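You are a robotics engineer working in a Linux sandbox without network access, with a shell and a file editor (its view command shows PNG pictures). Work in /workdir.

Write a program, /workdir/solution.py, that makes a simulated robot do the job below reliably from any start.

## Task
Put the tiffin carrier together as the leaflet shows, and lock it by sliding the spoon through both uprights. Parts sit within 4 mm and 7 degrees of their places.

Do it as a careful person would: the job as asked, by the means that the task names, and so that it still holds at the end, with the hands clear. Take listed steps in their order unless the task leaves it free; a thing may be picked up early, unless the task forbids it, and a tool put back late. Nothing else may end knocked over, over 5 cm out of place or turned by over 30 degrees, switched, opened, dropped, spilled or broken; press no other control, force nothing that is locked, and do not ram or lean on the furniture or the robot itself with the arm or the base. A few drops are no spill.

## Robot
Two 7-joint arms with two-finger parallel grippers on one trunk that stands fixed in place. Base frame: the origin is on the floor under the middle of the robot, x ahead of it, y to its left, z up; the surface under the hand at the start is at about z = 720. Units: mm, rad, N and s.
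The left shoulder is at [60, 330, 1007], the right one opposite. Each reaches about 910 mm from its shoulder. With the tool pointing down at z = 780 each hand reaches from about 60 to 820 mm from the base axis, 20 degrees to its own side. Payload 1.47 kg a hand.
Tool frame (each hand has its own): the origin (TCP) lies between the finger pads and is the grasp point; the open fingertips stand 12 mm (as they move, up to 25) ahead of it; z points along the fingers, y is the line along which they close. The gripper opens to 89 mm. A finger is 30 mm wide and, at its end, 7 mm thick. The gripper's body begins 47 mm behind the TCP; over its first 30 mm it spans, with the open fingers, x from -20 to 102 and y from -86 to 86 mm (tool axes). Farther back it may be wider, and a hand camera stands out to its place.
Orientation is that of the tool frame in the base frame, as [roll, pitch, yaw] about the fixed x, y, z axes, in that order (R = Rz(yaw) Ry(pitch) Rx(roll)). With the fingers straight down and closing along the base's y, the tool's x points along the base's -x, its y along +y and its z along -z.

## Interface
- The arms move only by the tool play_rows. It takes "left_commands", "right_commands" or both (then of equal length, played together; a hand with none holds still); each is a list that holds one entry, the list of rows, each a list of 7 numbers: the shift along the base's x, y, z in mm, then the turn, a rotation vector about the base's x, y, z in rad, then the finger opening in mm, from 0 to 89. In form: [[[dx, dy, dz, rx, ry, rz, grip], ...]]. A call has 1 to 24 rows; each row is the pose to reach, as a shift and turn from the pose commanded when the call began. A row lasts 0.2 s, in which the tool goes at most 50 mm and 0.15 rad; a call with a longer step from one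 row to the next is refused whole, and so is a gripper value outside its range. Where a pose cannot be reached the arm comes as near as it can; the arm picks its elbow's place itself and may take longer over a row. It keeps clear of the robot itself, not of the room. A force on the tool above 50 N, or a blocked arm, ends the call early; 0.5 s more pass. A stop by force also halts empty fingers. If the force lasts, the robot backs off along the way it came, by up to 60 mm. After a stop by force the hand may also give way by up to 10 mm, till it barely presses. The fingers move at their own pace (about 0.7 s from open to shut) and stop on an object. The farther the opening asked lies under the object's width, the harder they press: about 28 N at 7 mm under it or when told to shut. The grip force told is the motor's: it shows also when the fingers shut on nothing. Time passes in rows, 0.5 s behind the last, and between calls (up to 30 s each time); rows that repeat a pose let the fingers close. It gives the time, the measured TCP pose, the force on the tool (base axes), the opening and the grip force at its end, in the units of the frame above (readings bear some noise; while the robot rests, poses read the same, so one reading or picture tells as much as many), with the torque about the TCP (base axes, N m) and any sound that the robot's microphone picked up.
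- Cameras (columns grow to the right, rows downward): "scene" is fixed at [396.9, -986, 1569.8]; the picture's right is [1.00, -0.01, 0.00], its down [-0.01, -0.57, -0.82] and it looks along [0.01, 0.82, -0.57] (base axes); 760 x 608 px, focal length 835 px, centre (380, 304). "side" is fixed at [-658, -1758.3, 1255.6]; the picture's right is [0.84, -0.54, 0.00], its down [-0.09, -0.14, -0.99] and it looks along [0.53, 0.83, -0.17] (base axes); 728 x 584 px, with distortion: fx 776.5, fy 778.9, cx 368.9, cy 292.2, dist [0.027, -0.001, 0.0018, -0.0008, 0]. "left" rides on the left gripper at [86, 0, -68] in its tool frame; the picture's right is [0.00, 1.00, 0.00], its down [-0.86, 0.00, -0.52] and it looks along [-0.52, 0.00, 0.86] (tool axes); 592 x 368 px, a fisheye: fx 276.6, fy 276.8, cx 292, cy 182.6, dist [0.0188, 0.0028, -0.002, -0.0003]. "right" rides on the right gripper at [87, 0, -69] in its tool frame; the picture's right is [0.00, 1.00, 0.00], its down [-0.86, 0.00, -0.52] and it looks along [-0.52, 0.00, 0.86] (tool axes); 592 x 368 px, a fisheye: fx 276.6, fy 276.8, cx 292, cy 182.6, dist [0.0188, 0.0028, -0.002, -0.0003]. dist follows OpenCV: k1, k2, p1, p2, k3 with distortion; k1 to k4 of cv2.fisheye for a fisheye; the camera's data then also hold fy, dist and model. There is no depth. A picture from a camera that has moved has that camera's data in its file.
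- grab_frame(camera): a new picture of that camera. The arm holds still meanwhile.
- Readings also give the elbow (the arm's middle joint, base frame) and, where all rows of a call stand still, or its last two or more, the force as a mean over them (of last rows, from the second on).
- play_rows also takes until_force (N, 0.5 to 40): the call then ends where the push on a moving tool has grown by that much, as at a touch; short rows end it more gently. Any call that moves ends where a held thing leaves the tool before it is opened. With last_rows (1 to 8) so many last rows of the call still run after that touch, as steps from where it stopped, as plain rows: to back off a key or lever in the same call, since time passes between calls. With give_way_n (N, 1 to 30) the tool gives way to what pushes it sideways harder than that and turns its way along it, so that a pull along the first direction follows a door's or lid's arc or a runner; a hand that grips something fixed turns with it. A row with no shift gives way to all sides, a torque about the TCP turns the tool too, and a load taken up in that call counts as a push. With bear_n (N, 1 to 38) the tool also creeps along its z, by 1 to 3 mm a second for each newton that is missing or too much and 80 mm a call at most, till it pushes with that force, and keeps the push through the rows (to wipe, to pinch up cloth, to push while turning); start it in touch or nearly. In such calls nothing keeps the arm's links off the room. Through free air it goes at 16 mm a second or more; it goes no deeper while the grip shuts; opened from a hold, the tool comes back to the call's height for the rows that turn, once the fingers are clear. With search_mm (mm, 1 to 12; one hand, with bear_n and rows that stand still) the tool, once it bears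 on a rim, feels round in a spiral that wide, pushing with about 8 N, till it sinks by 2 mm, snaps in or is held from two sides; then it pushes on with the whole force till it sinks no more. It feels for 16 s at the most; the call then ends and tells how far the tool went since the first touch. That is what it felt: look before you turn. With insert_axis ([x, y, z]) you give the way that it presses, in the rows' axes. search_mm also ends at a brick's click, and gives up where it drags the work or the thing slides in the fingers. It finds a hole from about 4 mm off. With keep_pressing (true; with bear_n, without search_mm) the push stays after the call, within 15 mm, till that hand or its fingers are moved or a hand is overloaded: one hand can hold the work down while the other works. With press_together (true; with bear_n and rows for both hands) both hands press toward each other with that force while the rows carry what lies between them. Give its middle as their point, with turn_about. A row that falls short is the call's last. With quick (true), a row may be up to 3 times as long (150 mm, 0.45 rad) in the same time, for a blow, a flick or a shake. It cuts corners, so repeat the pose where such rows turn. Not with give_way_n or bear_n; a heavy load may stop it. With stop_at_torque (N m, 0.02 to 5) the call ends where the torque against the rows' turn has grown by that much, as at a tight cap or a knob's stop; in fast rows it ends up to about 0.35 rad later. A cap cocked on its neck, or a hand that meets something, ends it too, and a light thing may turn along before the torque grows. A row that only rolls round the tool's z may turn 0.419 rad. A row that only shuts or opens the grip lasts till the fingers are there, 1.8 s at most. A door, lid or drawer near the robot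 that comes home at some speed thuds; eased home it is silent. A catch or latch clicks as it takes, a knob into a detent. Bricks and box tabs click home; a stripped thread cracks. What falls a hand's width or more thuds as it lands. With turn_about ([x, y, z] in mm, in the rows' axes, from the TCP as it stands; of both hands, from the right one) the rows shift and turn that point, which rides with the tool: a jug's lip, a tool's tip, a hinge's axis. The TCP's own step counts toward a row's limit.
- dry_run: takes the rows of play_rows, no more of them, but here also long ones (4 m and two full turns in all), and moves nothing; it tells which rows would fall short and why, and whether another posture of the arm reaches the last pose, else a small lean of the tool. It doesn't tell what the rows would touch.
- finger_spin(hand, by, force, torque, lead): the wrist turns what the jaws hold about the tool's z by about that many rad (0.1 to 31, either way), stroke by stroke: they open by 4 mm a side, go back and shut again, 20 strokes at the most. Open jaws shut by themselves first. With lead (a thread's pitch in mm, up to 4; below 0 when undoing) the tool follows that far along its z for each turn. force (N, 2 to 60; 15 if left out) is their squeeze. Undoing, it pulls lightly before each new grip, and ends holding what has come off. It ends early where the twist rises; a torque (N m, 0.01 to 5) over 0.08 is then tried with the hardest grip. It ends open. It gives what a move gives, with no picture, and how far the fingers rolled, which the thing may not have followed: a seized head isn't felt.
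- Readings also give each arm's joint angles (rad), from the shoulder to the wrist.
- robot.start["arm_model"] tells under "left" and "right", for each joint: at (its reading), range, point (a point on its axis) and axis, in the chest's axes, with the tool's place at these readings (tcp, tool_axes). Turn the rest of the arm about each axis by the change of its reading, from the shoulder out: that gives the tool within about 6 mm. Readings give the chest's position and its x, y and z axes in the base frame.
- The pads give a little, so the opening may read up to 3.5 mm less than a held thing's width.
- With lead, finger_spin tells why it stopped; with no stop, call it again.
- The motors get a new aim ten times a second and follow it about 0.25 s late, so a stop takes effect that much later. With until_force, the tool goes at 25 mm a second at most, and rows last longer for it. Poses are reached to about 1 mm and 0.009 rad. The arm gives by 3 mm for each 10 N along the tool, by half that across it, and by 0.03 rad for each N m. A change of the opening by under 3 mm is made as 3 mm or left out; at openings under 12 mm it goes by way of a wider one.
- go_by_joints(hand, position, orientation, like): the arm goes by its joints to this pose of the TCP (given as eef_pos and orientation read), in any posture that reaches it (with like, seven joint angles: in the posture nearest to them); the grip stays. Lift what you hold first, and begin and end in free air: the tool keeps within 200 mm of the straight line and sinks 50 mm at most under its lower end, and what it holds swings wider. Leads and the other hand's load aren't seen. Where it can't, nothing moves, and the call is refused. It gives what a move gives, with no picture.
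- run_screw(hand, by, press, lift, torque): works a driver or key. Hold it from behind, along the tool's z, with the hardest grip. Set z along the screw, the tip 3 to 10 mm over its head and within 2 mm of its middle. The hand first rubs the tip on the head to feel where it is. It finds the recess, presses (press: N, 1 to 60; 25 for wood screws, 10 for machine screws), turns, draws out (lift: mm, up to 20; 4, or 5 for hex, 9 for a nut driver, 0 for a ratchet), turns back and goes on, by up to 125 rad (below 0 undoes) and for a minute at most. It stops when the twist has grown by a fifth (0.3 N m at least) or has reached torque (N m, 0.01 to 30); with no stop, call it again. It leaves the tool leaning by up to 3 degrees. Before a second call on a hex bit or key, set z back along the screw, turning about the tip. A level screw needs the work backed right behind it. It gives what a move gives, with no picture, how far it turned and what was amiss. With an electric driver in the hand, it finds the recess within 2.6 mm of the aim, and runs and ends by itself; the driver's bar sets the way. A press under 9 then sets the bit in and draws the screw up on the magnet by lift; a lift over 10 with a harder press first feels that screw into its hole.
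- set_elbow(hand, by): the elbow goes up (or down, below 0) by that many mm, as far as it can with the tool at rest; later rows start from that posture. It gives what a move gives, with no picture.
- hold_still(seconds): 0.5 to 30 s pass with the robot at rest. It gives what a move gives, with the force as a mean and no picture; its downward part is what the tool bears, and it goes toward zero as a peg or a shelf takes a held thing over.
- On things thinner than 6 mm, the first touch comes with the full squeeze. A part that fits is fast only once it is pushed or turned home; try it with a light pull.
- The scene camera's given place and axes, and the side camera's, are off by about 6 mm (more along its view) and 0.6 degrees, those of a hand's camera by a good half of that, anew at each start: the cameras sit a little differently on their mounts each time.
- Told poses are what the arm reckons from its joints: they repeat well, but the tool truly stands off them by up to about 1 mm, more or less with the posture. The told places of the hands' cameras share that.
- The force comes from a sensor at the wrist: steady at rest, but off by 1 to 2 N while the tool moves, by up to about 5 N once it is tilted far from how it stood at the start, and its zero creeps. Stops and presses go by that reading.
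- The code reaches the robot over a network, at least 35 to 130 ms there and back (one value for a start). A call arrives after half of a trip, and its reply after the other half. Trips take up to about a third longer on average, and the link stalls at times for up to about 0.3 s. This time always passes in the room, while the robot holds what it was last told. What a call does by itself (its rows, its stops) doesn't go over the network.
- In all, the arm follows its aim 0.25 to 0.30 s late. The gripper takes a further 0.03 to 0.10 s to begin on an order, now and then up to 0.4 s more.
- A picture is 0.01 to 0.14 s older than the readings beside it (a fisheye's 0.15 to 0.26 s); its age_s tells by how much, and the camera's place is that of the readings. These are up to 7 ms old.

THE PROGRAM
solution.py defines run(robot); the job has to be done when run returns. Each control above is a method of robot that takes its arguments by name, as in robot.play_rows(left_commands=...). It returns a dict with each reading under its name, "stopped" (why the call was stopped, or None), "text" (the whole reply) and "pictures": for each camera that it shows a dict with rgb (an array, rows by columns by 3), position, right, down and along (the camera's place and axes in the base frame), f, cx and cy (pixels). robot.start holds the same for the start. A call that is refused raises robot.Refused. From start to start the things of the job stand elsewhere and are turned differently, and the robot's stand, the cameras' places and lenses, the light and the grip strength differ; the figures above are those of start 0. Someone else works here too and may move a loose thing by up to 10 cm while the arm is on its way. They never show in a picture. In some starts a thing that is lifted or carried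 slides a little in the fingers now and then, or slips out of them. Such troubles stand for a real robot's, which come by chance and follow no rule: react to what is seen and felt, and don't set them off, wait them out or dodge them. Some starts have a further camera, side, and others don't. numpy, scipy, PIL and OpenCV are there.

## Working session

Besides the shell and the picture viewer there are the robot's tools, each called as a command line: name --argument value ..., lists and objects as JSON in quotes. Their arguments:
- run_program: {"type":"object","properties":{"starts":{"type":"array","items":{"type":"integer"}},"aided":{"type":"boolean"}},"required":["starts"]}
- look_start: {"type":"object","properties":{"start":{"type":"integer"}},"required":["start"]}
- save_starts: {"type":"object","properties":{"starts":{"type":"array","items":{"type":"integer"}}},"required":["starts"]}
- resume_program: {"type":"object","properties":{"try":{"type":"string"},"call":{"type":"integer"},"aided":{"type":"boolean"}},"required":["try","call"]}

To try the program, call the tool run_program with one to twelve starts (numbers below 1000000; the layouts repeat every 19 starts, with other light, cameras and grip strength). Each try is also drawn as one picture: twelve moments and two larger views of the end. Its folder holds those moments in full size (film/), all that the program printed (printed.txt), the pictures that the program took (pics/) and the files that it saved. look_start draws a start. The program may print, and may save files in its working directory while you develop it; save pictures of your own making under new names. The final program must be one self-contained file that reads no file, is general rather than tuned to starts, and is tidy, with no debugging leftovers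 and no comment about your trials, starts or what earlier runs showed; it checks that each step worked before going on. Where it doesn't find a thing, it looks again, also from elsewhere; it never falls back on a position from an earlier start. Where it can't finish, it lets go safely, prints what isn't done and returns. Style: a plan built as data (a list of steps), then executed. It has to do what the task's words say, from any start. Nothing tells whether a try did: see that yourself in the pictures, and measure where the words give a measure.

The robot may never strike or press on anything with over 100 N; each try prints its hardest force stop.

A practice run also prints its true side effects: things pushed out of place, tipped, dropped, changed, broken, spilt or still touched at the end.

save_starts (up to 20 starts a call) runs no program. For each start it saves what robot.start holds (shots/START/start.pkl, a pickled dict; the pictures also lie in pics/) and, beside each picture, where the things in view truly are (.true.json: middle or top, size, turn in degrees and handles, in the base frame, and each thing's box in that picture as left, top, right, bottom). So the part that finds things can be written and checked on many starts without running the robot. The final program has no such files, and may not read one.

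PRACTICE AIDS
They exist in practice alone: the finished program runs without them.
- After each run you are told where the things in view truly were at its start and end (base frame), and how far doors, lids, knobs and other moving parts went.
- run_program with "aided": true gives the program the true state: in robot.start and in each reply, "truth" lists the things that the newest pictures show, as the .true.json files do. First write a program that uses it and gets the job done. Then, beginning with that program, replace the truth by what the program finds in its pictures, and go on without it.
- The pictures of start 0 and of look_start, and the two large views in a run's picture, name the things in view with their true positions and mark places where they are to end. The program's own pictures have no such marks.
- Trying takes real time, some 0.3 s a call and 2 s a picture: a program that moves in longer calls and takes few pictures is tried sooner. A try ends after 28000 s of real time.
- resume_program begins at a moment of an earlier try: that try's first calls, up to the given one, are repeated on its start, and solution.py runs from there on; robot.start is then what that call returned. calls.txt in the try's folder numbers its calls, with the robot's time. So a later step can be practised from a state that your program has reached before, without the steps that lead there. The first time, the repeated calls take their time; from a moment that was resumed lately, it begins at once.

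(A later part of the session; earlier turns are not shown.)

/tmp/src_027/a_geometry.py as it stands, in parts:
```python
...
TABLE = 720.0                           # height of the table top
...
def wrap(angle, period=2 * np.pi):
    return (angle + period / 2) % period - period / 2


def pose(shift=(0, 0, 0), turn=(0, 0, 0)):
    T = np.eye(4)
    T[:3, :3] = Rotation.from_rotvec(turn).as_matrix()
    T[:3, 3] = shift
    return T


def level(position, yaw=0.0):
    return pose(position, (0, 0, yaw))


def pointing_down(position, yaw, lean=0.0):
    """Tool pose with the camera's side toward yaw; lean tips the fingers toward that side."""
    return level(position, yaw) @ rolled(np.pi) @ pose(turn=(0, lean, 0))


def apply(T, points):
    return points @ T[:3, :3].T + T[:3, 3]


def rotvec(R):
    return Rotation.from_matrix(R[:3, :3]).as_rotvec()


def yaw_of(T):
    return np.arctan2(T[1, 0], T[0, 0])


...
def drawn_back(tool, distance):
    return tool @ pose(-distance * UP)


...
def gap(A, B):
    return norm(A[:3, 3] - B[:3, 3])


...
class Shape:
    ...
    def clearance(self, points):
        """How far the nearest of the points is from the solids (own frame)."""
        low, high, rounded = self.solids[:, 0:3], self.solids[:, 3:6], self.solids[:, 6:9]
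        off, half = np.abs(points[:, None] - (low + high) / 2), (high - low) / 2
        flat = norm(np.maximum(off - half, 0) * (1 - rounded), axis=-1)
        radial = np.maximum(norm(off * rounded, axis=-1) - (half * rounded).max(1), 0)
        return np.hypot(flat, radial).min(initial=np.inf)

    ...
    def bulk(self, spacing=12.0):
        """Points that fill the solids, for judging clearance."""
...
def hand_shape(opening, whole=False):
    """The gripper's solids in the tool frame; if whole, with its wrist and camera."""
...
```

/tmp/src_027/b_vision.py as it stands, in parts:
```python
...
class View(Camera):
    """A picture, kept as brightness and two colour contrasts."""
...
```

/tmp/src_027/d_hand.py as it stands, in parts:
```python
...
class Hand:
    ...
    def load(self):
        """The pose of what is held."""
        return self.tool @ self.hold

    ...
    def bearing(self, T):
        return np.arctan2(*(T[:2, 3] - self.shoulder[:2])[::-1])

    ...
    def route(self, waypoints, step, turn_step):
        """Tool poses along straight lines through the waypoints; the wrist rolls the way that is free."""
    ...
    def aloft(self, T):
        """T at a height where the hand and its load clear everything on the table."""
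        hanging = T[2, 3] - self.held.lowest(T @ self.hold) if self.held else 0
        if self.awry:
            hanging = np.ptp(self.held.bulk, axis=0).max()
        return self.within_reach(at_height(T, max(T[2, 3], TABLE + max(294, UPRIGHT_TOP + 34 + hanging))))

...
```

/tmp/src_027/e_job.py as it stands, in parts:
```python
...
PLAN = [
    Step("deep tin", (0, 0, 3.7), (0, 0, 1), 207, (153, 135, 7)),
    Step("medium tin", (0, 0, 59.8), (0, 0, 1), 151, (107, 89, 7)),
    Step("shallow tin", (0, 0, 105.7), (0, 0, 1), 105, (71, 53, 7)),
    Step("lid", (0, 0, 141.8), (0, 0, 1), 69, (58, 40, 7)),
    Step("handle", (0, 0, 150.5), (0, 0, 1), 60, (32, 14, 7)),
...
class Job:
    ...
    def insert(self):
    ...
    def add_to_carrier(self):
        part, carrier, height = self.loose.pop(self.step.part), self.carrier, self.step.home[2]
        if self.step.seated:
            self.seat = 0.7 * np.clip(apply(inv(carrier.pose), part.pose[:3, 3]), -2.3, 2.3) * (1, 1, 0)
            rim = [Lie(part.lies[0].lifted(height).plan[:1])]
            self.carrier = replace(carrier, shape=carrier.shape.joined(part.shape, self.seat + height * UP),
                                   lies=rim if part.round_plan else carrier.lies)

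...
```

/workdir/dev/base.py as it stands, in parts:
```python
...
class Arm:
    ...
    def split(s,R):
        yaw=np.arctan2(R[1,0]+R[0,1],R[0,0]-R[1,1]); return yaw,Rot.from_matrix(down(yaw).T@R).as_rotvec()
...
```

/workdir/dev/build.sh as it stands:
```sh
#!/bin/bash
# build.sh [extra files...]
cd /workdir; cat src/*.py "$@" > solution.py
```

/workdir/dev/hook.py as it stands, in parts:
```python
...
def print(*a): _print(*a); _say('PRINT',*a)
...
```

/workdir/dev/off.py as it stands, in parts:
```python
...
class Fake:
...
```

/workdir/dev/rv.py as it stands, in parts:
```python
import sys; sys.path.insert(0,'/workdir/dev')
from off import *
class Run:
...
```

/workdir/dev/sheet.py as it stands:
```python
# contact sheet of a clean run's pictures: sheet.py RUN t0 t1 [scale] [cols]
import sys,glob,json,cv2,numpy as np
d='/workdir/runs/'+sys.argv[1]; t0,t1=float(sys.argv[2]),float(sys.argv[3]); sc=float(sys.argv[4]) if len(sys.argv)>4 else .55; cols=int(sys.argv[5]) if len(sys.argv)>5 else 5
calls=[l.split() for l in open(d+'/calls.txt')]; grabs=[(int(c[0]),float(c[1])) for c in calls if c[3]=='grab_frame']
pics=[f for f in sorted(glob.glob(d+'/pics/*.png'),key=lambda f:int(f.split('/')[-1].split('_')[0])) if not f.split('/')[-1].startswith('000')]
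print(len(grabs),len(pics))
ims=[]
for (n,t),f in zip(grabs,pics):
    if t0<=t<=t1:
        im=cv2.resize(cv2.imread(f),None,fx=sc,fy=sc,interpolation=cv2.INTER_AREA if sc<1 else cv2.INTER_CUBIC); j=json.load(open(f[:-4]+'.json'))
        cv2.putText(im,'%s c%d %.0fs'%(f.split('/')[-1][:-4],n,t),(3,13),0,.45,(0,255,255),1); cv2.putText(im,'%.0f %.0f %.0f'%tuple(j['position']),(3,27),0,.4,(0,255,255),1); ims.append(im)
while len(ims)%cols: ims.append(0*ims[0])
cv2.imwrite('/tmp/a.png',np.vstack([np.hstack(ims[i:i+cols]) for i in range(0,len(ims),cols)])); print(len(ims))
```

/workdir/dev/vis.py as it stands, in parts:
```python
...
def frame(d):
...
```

View /tmp/b.png

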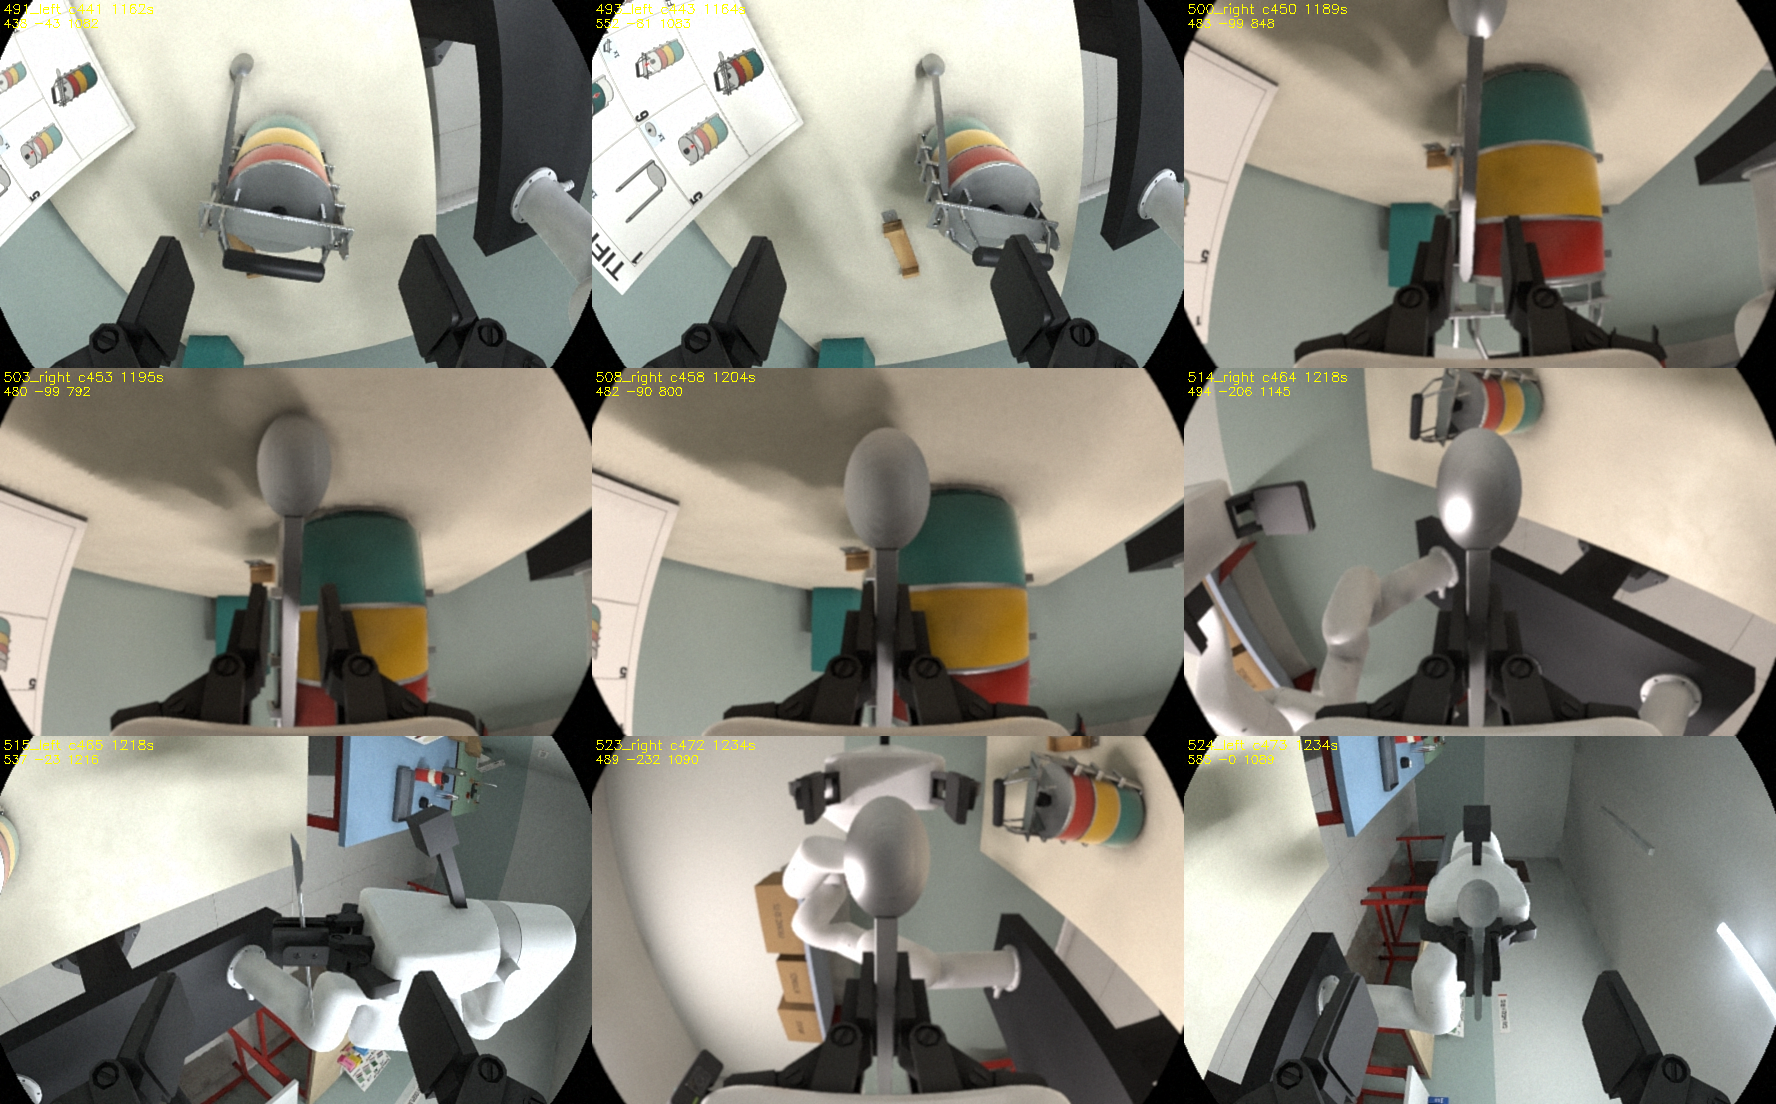

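View /tmp/a.png

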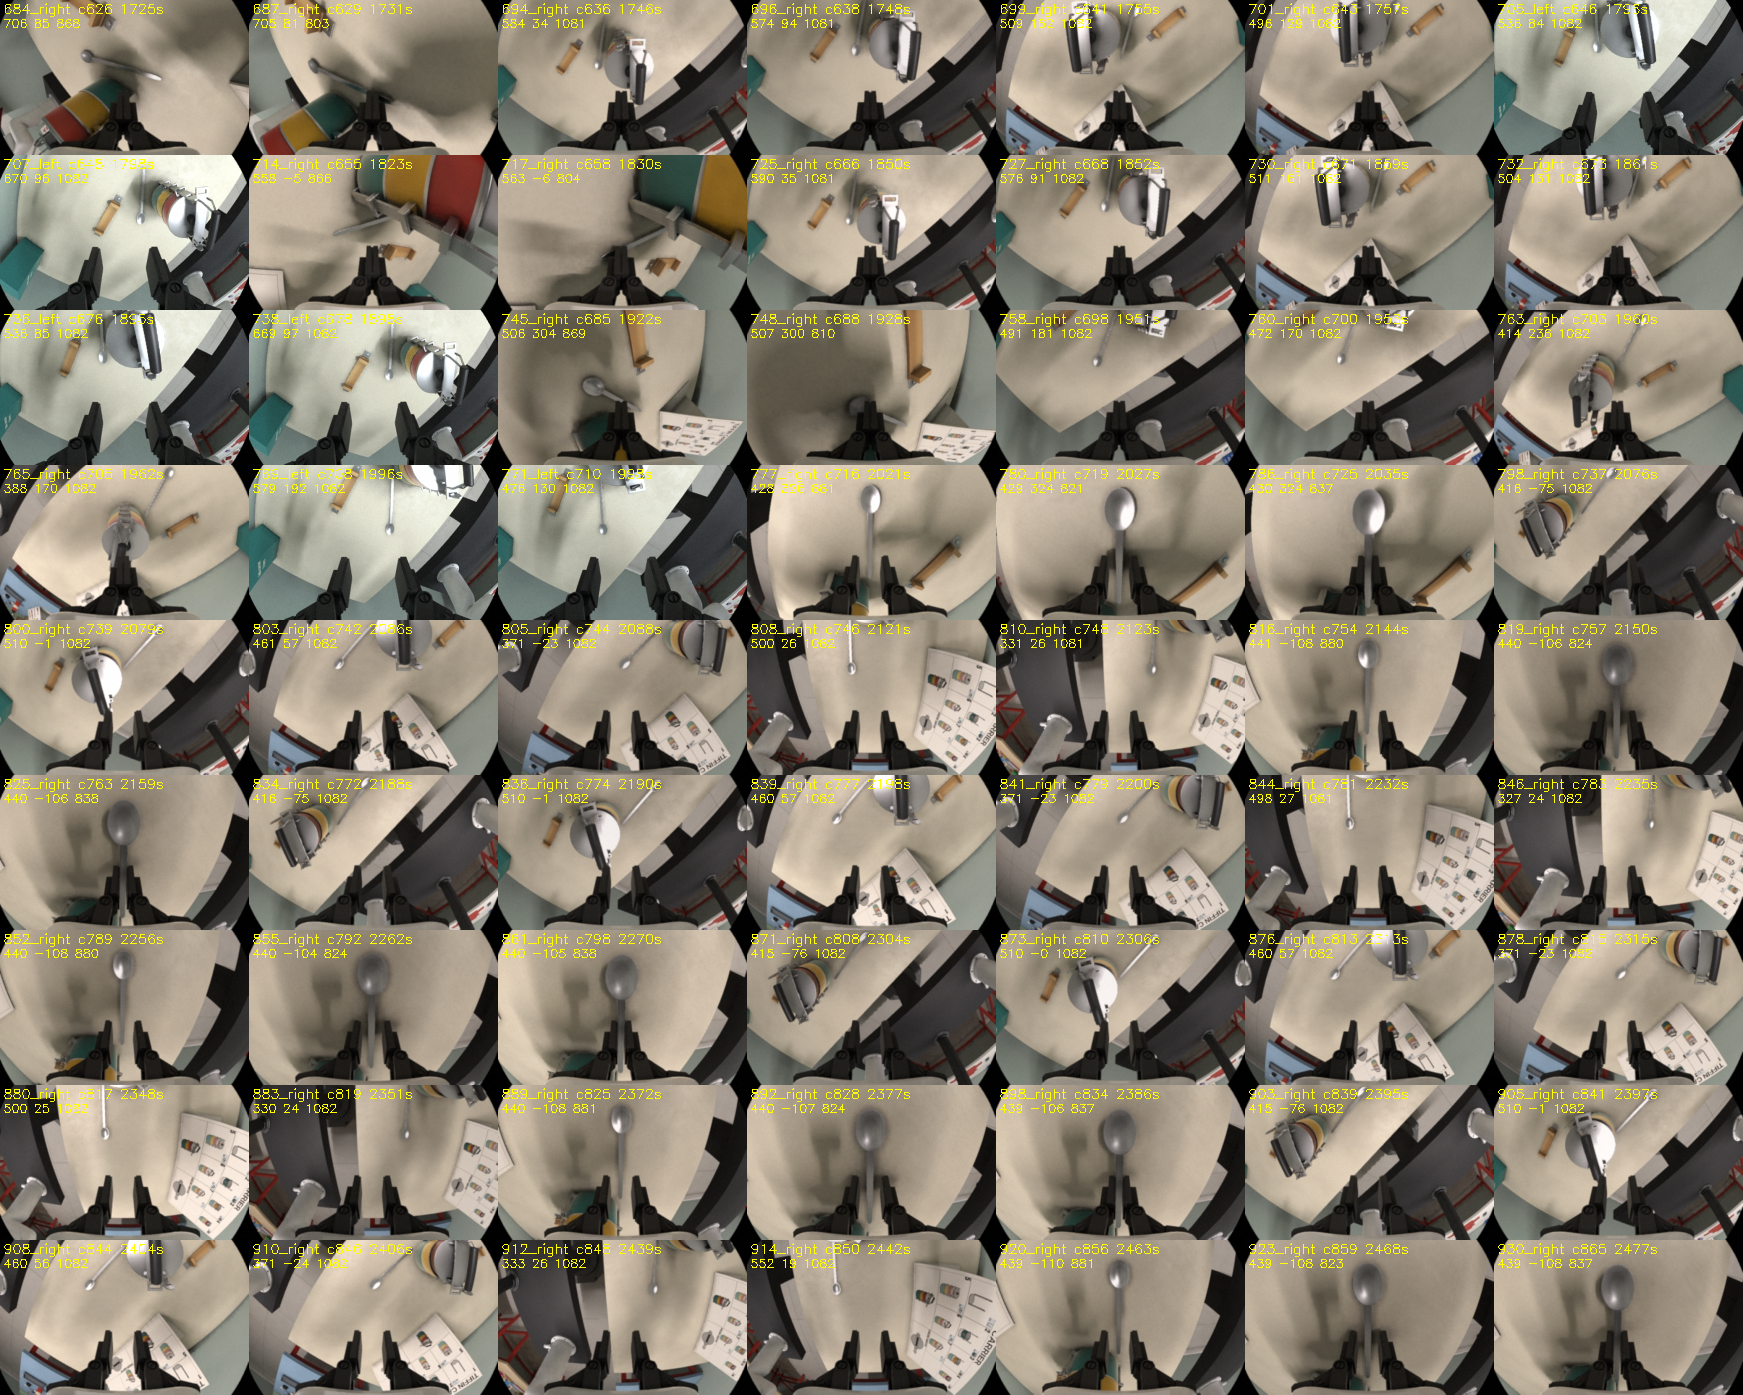

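```bash
cd /workdir
awk '($1>=725&&$1<=737)||($1>=763&&$1<=772)||($1>=834&&$1<=839)||($1>=865&&$1<=880)' runs/027_start172/calls.txt | tr '\n' ';'; python dev/sheet.py 027_start172 2470 3722 0.33 9 && cp /tmp/a.png /tmp/b.png && python dev/sheet.py 027_start164 500 1100 0.42 7
```

```text
725 2035.0 s grab_frame;726 2040.8 s play_rows;727 2045.8 s play_rows;728 2046.7 s play_rows;729 2051.7 s play_rows;730 2056.8 s play_rows;731 2061.9 s play_rows;732 2066.6 s play_rows;733 2067.9 s play_rows;734 2070.5 s play_rows;735 2073.8 s play_rows;736 2076.3 s play_rows;737 2076.4 s grab_frame;763 2158.6 s grab_frame;764 2162.1 s play_rows;765 2167.1 s play_rows;766 2172.2 s play_rows;767 2177.2 s play_rows;768 2180.9 s play_rows;769 2182.2 s play_rows;770 2185.6 s play_rows;771 2188.1 s play_rows;772 2188.2 s grab_frame;834 2386.3 s grab_frame;835 2388.6 s play_rows;836 2390.1 s play_rows;837 2392.1 s play_rows;838 2394.6 s play_rows;839 2394.7 s grab_frame;865 2476.7 s grab_frame;866 2480.2 s play_rows;867 2485.3 s play_rows;868 2490.3 s play_rows;869 2495.4 s play_rows;870 2500.7 s play_rows;871 2502.0 s play_rows;872 2504.7 s play_rows;873 2507.9 s play_rows;874 2510.4 s play_rows;875 2510.6 s grab_frame;876 2512.7 s play_rows;877 2512.8 s grab_frame;878 2517.9 s play_rows;879 2519.6 s play_rows;880 2519.7 s grab_frame;352 352
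117
150 150
77
```

View /tmp/b.png

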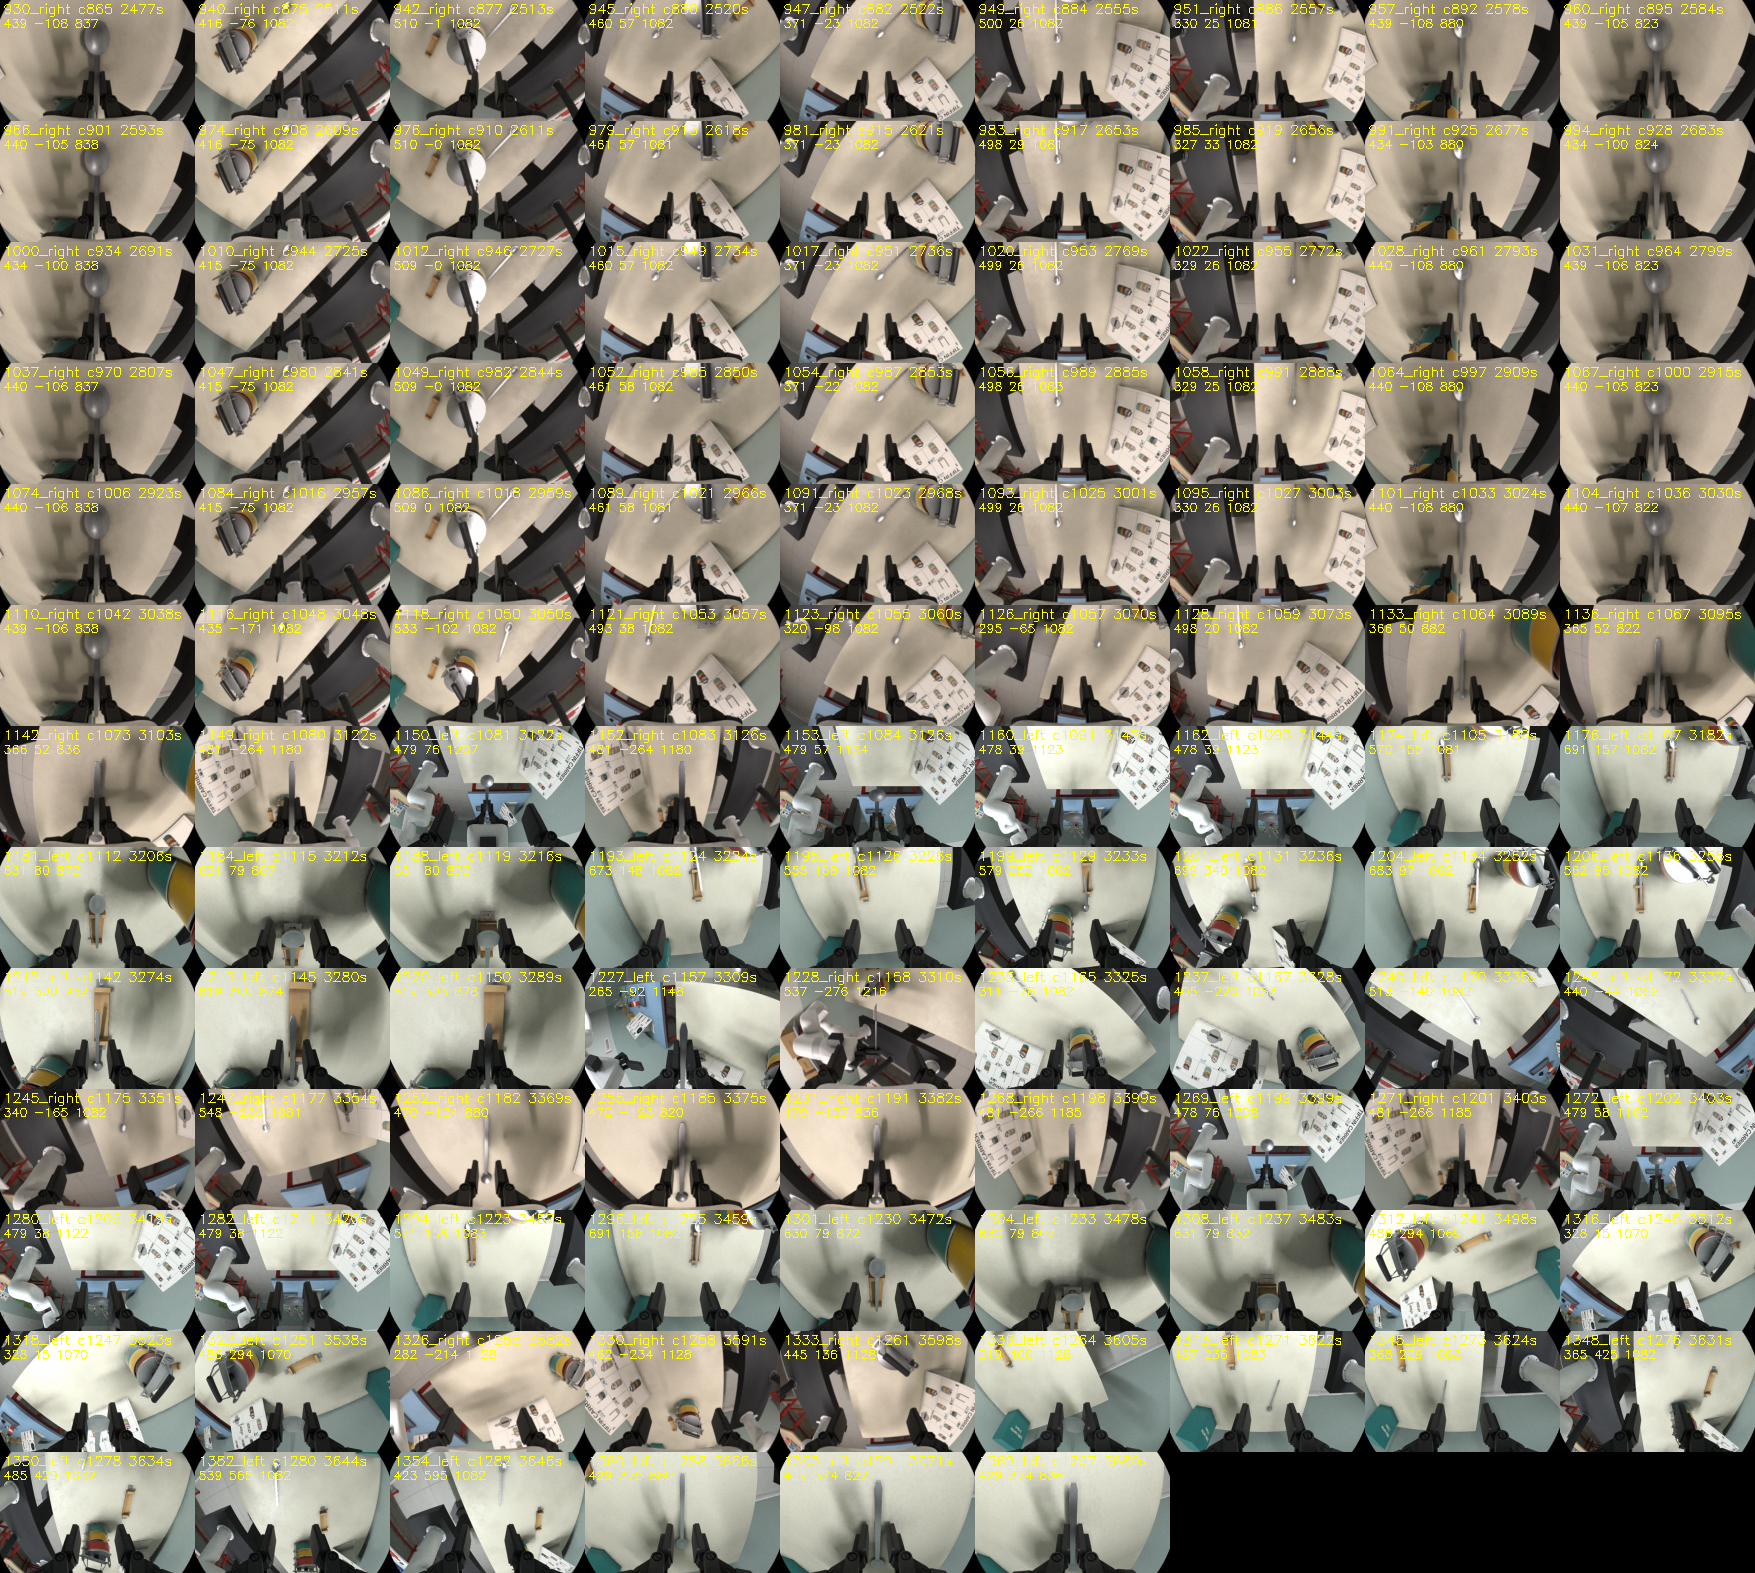

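View /tmp/a.png

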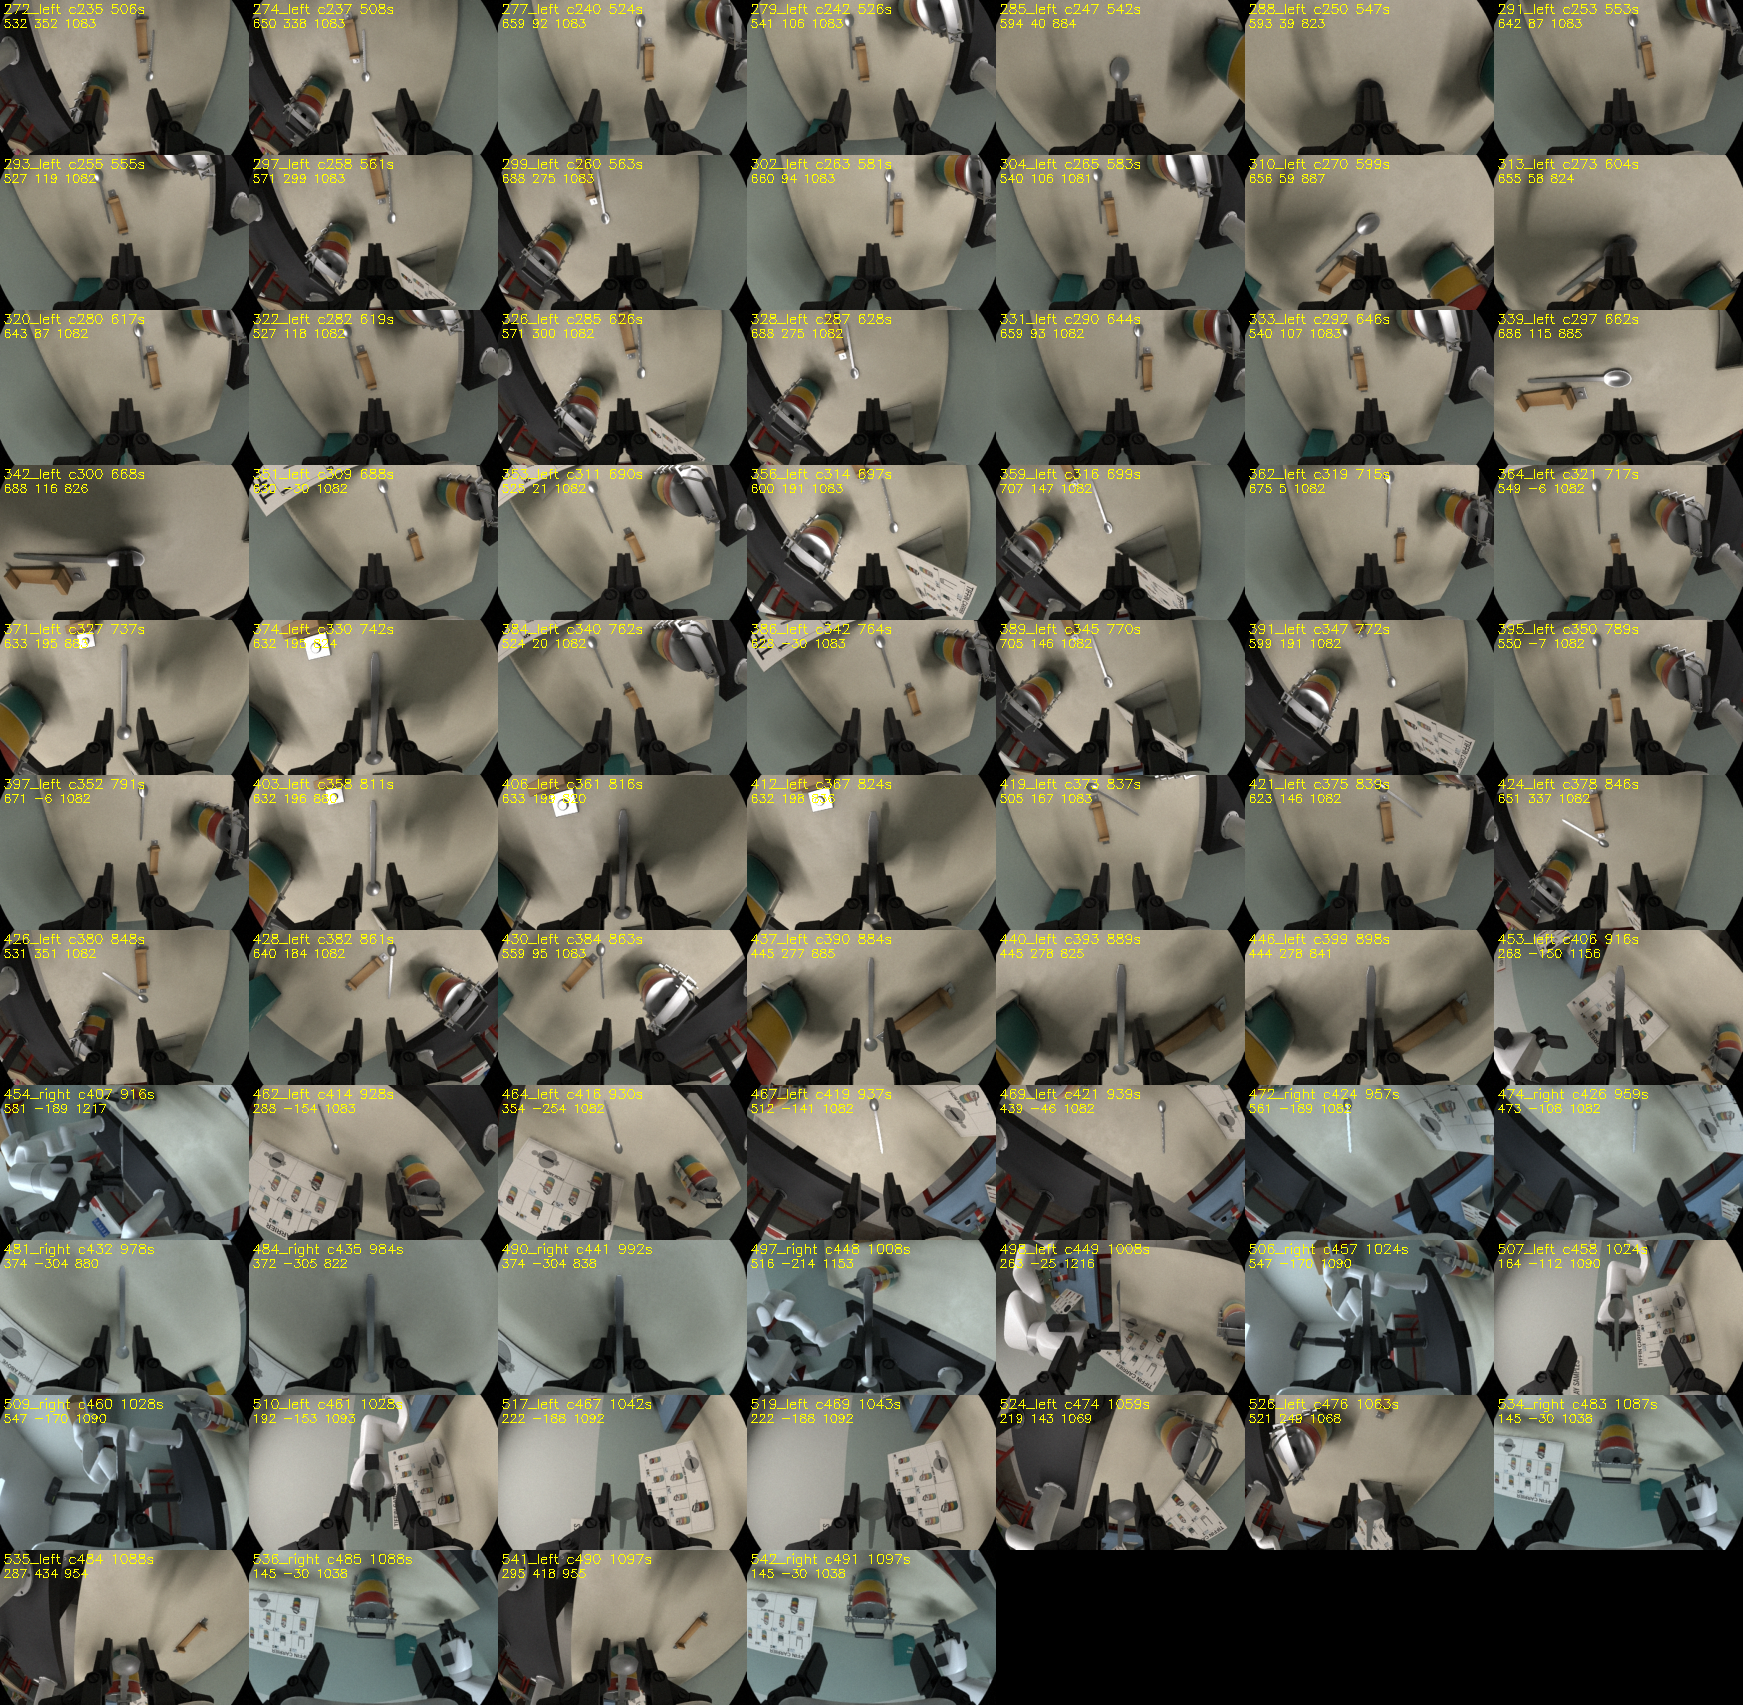

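```bash
cd /workdir && cat > dev/clean.py <<'EOF'
# helpers for runs of the clean build: tool poses and views from pics/
import sys,json; sys.path.insert(0,'/workdir/dev')
from rv import *
START=pickle.load(open('/workdir/shots/0/start.pkl','rb'))
def cam(d,n):
    j=json.load(open(f'/workdir/runs/{d}/pics/{n}.json')); return pose(j['position'],rotvec(np.array([j['right'],j['down'],j['along']]).T))
def tool(job,d,n):
    h=job.hands['right' in n]; return cam(d,n)@inv(h.told_mount)
def put(job,d,n):
    h=job.hands['right' in n]; h.tool=h.aim=tool(job,d,n); h.joints=h.joints.copy(); h.joints[6]=h.side*wrap(yaw_of(h.aim)-h.bearing(h.aim)); return h
def view(job,d,n,opening):
    h=put(job,d,n); h.opening=opening; return View(h,cv2.imread(f'/workdir/runs/{d}/pics/{n}.png')[:,:,::-1].copy())
def job_for(step,frame,spoon=None,leaflet=None):
    job=Job(Fake(START))
    for st in PLAN:
        job.step=st
        if st.part==step: break
        job.carrier.pose=job.loose[st.part].pose=np.eye(4); job.add_to_carrier()
    job.part=job.loose[step]; job.carrier.pose=level((*frame[:2],TABLE),np.radians(frame[2]))
    if spoon: job.spoon_rest.pose=level((*spoon,TABLE+25.6),-np.pi/2)
    return job
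EOF
cat > dev/t_park.py <<'EOF'
import sys; sys.path.insert(0,'/workdir/dev')
from clean import *
for d,a,b,x in (('027_start164','453_left','454_right',-30),('027_start172','1227_left','1228_right',-50),('027_start164','497_right','498_left',-30)):
    job=job_for('spoon',(404,98,109)); h=put(job,d,a); o=put(job,d,b); p=job.part
    T=h.tool@inv(drawn_back(pointing_down((x,0,1),np.pi),20)); pts=apply(T,p.bulk); body=apply(h.tool,hand_shape(8,True).bulk())
    print(d,'holder',h.tool[:3,3],h.tool[:3,2],'spoon',T[:3,3],T[:3,0],'watcher',o.tool[:3,3],o.tool[:3,2])
    rows=o.route([o.aloft(o.aim),o.aloft(o.rest)],42,0.14); s=hand_shape(89,True)
    print([ (round(s.clearance(apply(inv(r),pts))),round(s.clearance(apply(inv(r),body)))) for r in rows])
EOF
python dev/t_park.py
```

```text
027_start164 holder [ 364.19 -150.57 1107.44] [ 0.34 -0.62 -0.7 ] spoon [ 397.5  -148.9  1092.32] [ 0.87  0.49 -0.01] watcher [ 483.16 -191.04 1168.15] [-0.35  0.61 -0.71]
[(96, 58), (95, 56), (97, 63), (98, 73), (102, 89), (110, 107), (125, 132), (149, 139), (153, 148), (159, 163), (174, 184), (196, 211), (222, 234)]
027_start172 holder [ 347.94 -140.18 1099.31] [-0.02 -0.71 -0.7 ] spoon [ 397.58 -155.66 1083.88] [ 1.   -0.01 -0.01] watcher [ 451.39 -228.52 1167.32] [ 0.    0.71 -0.7 ]
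[(92, 73), (100, 71), (102, 78), (110, 90), (116, 102), (126, 114), (138, 129), (152, 143), (161, 158), (168, 175), (179, 181), (190, 186), (201, 193), (213, 204), (226, 218), (241, 233), (258, 251)]
027_start164 holder [ 430.38 -165.73 1105.62] [ 0.    0.71 -0.7 ] spoon [ 400.41 -150.65 1090.94] [-1.  0.  0.] watcher [ 346.77  -71.79 1168.39] [-0.   -0.71 -0.71]
[(96, 60), (105, 84), (120, 113), (140, 143), (164, 174), (192, 204), (222, 232), (254, 262), (287, 293), (309, 325), (331, 357), (355, 380), (380, 402), (407, 425), (435, 451), (465, 478), (496, 507), (529, 538), (562, 571), (595, 605)]
```

```bash
cd /workdir && cat > dev/t_spin.py <<'EOF'
# wrist spins with a load, between consecutive pictures
import sys,re; sys.path.insert(0,'/workdir/dev')
from rv import *
for pat in sys.argv[1:]:
    for f in sorted(glob.glob(f'runs/{pat}*/log.txt')):
        R=Run(f.split('/')[1]); last={}; out=[]
        for r in R.rec:
            h=R.hands[r['hand']]; roll=wrap(yaw_of(r['tool'])-h.bearing(r['tool'])); p=last.get(h.name)
            if p and p[1] and r['held'] and abs(roll-p[0])>4: out.append('%s%d(%.1f>%.1f,%d)'%(r['held'][:2],r['i'],p[0],roll,gap(p[2],r['tool'])))
            last[h.name]=(roll,r['held'],r['tool'])
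        print(f[5:-8],int(f.split('start')[1][:3])%19,' '.join(out))
EOF
python dev/t_spin.py 021 022 026; cat dev/drop.py; cat dev/t_plan.py; cat dev/resume.py
```

```text
021_start124 10 
021_start125 11 


# ======== drop harness (dev only): the part is dropped on purpose instead of being inserted
_DROPS={'handle':2,'spoon':2}
_SHORT=True
_rng=None
_insert=Job.insert
class _Next(Exception): pass
def _drop_insert(s):
    global _rng
    hand,part=s.hand,s.part
    if _rng is None: _rng=np.random.default_rng(int(abs(s.carrier.pose[0,3])*1000))
    if _DROPS.get(part.name,0)<=0:
        if _SHORT and part.name=='handle':
            s.set_aside(); s.back_off(); raise _Next()
        return _insert(s)
    _DROPS[part.name]-=1
    if _SHORT:
        taken=np.vstack([apply(t.pose,t.bulk)[:,:2] for t in s.others(part)])
        c=[T for T in s.free_places() if hand.strain(T@inv(hand.hold))<3 and T[0,3]>350]
        c=sorted(c,key=lambda T:-norm(taken-T[:2,3],axis=1).min())[:120]
        T=at_height(c[_rng.integers(len(c))]@inv(hand.hold),TABLE+290)
    else:
        turn=s.easiest_turn(hand,hand.hold)[1]
        rows=hand.route([hand.aloft(s.place(turn,s.step.clear)@inv(hand.hold))],20,0.1)
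        rows=[R for R in rows if gap(at_height(R@hand.hold,TABLE),s.carrier.pose)>130] or rows[:1]
        T=at_height(rows[_rng.integers(len(rows))],TABLE+290)
    hand.travel(T)
    T=at_height(hand.aim,TABLE+_rng.uniform(130,290))@pose(turn=_rng.normal(0,0.22,3)*(1,0.6,0))
    hand.go(T)
    _say('!!!! DROP',part.name,_f(hand.tool[:3,3]))
    hand.held=None; hand.set_grip(60)
    part.pose,part.fallen=part.lies[0].at(level((*hand.load[:2,3],TABLE),yaw_of(hand.load))),True
    raise Setback('dropped on purpose')
Job.insert=_drop_insert
if _SHORT: del PLAN[:4]
_carry2=Job.carry_out
def _carry3(s,step):
    try: _carry2(s,step)
    except _Next: pass
    except Stuck as e:
        if not _SHORT: raise
        print('STUCK',e); s.leave()
Job.carry_out=_carry3
# the planner's choices over the 19 layouts: python dev/t_plan.py PART[,PART] [layouts]
import sys,json; sys.path.insert(0,'/workdir/dev')
from off import *
Hand.can_follow=lambda s,w:True; Hand.park=lambda s:None
def job_of(n):
    start=pickle.load(open(f'shots/{n}/start.pkl','rb')); tr={}
    for f in glob.glob(f'shots/{n}/pics/*.true.json'):
        j=json.load(open(f)); tr.update(truth_of(j if isinstance(j,list) else j['things']))
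    for d in sorted(glob.glob('runs/0[12][0246]_start*')):
        if int(d.split('start')[1])%19==n and int(d[5:8])>=12:
            for r in pickle.load(open(d+'/views.pkl','rb'))[1][:6]: tr={**truth_of(r['truth']),**tr}
            break
    job=Job(Fake(start))
    def true(name): return [t for k,t in tr.items() if {'carrier':'frame'}.get(name,name).split()[0] in k and 'rest' not in k][0]
    for p in [job.carrier,*job.loose.values()]:
        t=true(p.name); p.pose=p.lies[0].at(level((*t['centre'][:2],TABLE),np.radians(t['yaw'])))
    t=true('leaflet'); job.leaflet.pose=level((*t['centre'][:2],TABLE),np.radians(t['yaw']))@pose((0,-96,0))
    job.first_places=np.array([p.pose[:2,3] for p in [job.carrier,*job.loose.values()]]); job.spoon_rest.pose=job.loose['spoon'].pose
    return job
if __name__=='__main__':
  for n in map(int,sys.argv[2:] or range(19)):
    try: job=job_of(n)
    except IndexError: print(n,'missing'); continue
    out=[]; t0=time.process_time()
    for st in PLAN:
        job.step,job.part=st,job.loose[st.part]; p=job.part
        if st.part in sys.argv[1].split(',') or sys.argv[1]=='all':
          try:
            tw=job.choose_grasp(); h=job.hand; g=h.grasp; c,turn=job.easiest_turn(h,inv(g.carrying)); T=p.pose@tw@g.closing
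            reach=lambda T:norm(h.wrist(T)-h.shoulder)
            s='%s g%.0f pick %.0f/%.0f in %.0f'%(h.name[0],g.cost,reach(T),job.crowding(h,[T],g),c)
            if turn is not None:
                s+=' r%.0f'%max(reach(job.place(turn,o)@g.carrying) for o in (0,st.clear))
                if st.watched: s+=' lean %.2f droop r%.0f post %.0f'%(g.carrying[0,2],max(reach(job.place(turn,o)@inv(pose(turn=(0,0.12,0))@inv(g.carrying))) for o in (0,st.clear)),job.best_post(h,[job.place(turn,o)@g.carrying for o in np.linspace(0,st.clear,4)])[0])
            out.append(s)
          except Setback as e: out.append('SETBACK '+str(e))
        job.add_to_carrier()
    print(n,job.carrier.pose[:2,3],'%.0f'%np.degrees(yaw_of(job.carrier.pose)),' | '.join(out),'%.0fs'%(time.process_time()-t0),flush=True)
# usage: resume.py RUN_FOLDER STEP [extra.py]  -> builds solution.py that resumes at that step; prints the call number
import sys,pickle,zlib,base64,subprocess,numpy as np
d='/workdir/runs/'+sys.argv[1]; name=sys.argv[2]
start,_=pickle.load(open(d+'/views.pkl','rb')); ck=pickle.load(open(d+'/ck.pkl','rb'))[name]
start=dict(start); start['pictures']={k:{**p,'rgb':np.zeros_like(p['rgb'])} for k,p in start['pictures'].items() if k in('left','right')}
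blob=base64.b64encode(zlib.compress(pickle.dumps((start,name,ck)))).decode()
subprocess.run(['/workdir/dev/build.sh','dev/hook.py',*sys.argv[3:]],cwd='/workdir')
s=open('/workdir/solution.py').read().replace('_RESUME=None','_RESUME=%r'%blob); open('/workdir/solution.py','w').write(s)
print('call',ck['n'])Traceback (most recent call last):
  File "/workdir/dev/t_spin.py", line 6, in <module>
    R=Run(f.split('/')[1]); last={}; out=[]
  File "/workdir/dev/rv.py", line 7, in __init__
    s.start,s.rec=pickle.load(open(d+'/views.pkl','rb')); s.hands={k:Hand(Fake(s.start),k) for k in ('left','right')}; s.parts=make_parts()
                              ~~~~^^^^^^^^^^^^^^^^^^^^^
FileNotFoundError: [Errno 2] No such file or directory: '/workdir/runs/021_start128/views.pkl'
```

```bash
cd /workdir && for d in runs/0[12]*; do if [ -f $d/log.txt ] && [ ! -f $d/views.pkl ]; then mv $d/log.txt $d/log_noviews.txt; echo -n "$d "; fi; done; echo; python dev/t_spin.py 020 021 022 026; df -h /workdir | tail -1; du -sh runs
```

```text
runs/013_start0 runs/013_start1 runs/013_start2 runs/013_start3 runs/013_start4 runs/013_start6 runs/014_start111 runs/015_start17 runs/016_start116 runs/016_start120 runs/020_start125 runs/020_start128 runs/021_start128 runs/022_start142 runs/022_start151 
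020_start101 6 
020_start116 2 
020_start120 6 
020_start122 8 
020_start123 9 
020_start124 10 sp79(3.0>-2.6,320)
020_start126 12 me20(2.2>-2.1,418)
020_start127 13 
020_start129 15 
020_start130 16 
021_start124 10 
021_start125 11 
021_start131 17 
021_start132 18 de15(-2.1>2.3,288)
021_start133 0 
021_start134 1 sp64(-1.3>2.8,240) sp65(2.8>-2.9,319) sp67(-2.9>3.0,366)
021_start135 2 
021_start136 3 
021_start137 4 
021_start138 5 
021_start139 6 
022_start140 7 
022_start141 8 
022_start143 10 
022_start144 11 
022_start145 12 
022_start146 13 
022_start147 14 
022_start148 15 
022_start149 16 
022_start150 17 
026_start152 0 
026_start153 1 sp70(-1.3>2.8,240) sp71(2.8>-2.9,320) sp73(-2.9>3.0,364)
026_start154 2 
026_start155 3 
026_start156 4 
026_start157 5 
026_start158 6 
026_start159 7 
026_start160 8 
026_start161 9 
026_start162 10 
026_start163 11 
/dev/vda        252G  5.0G   77G   7% /
3.3G	runs
```

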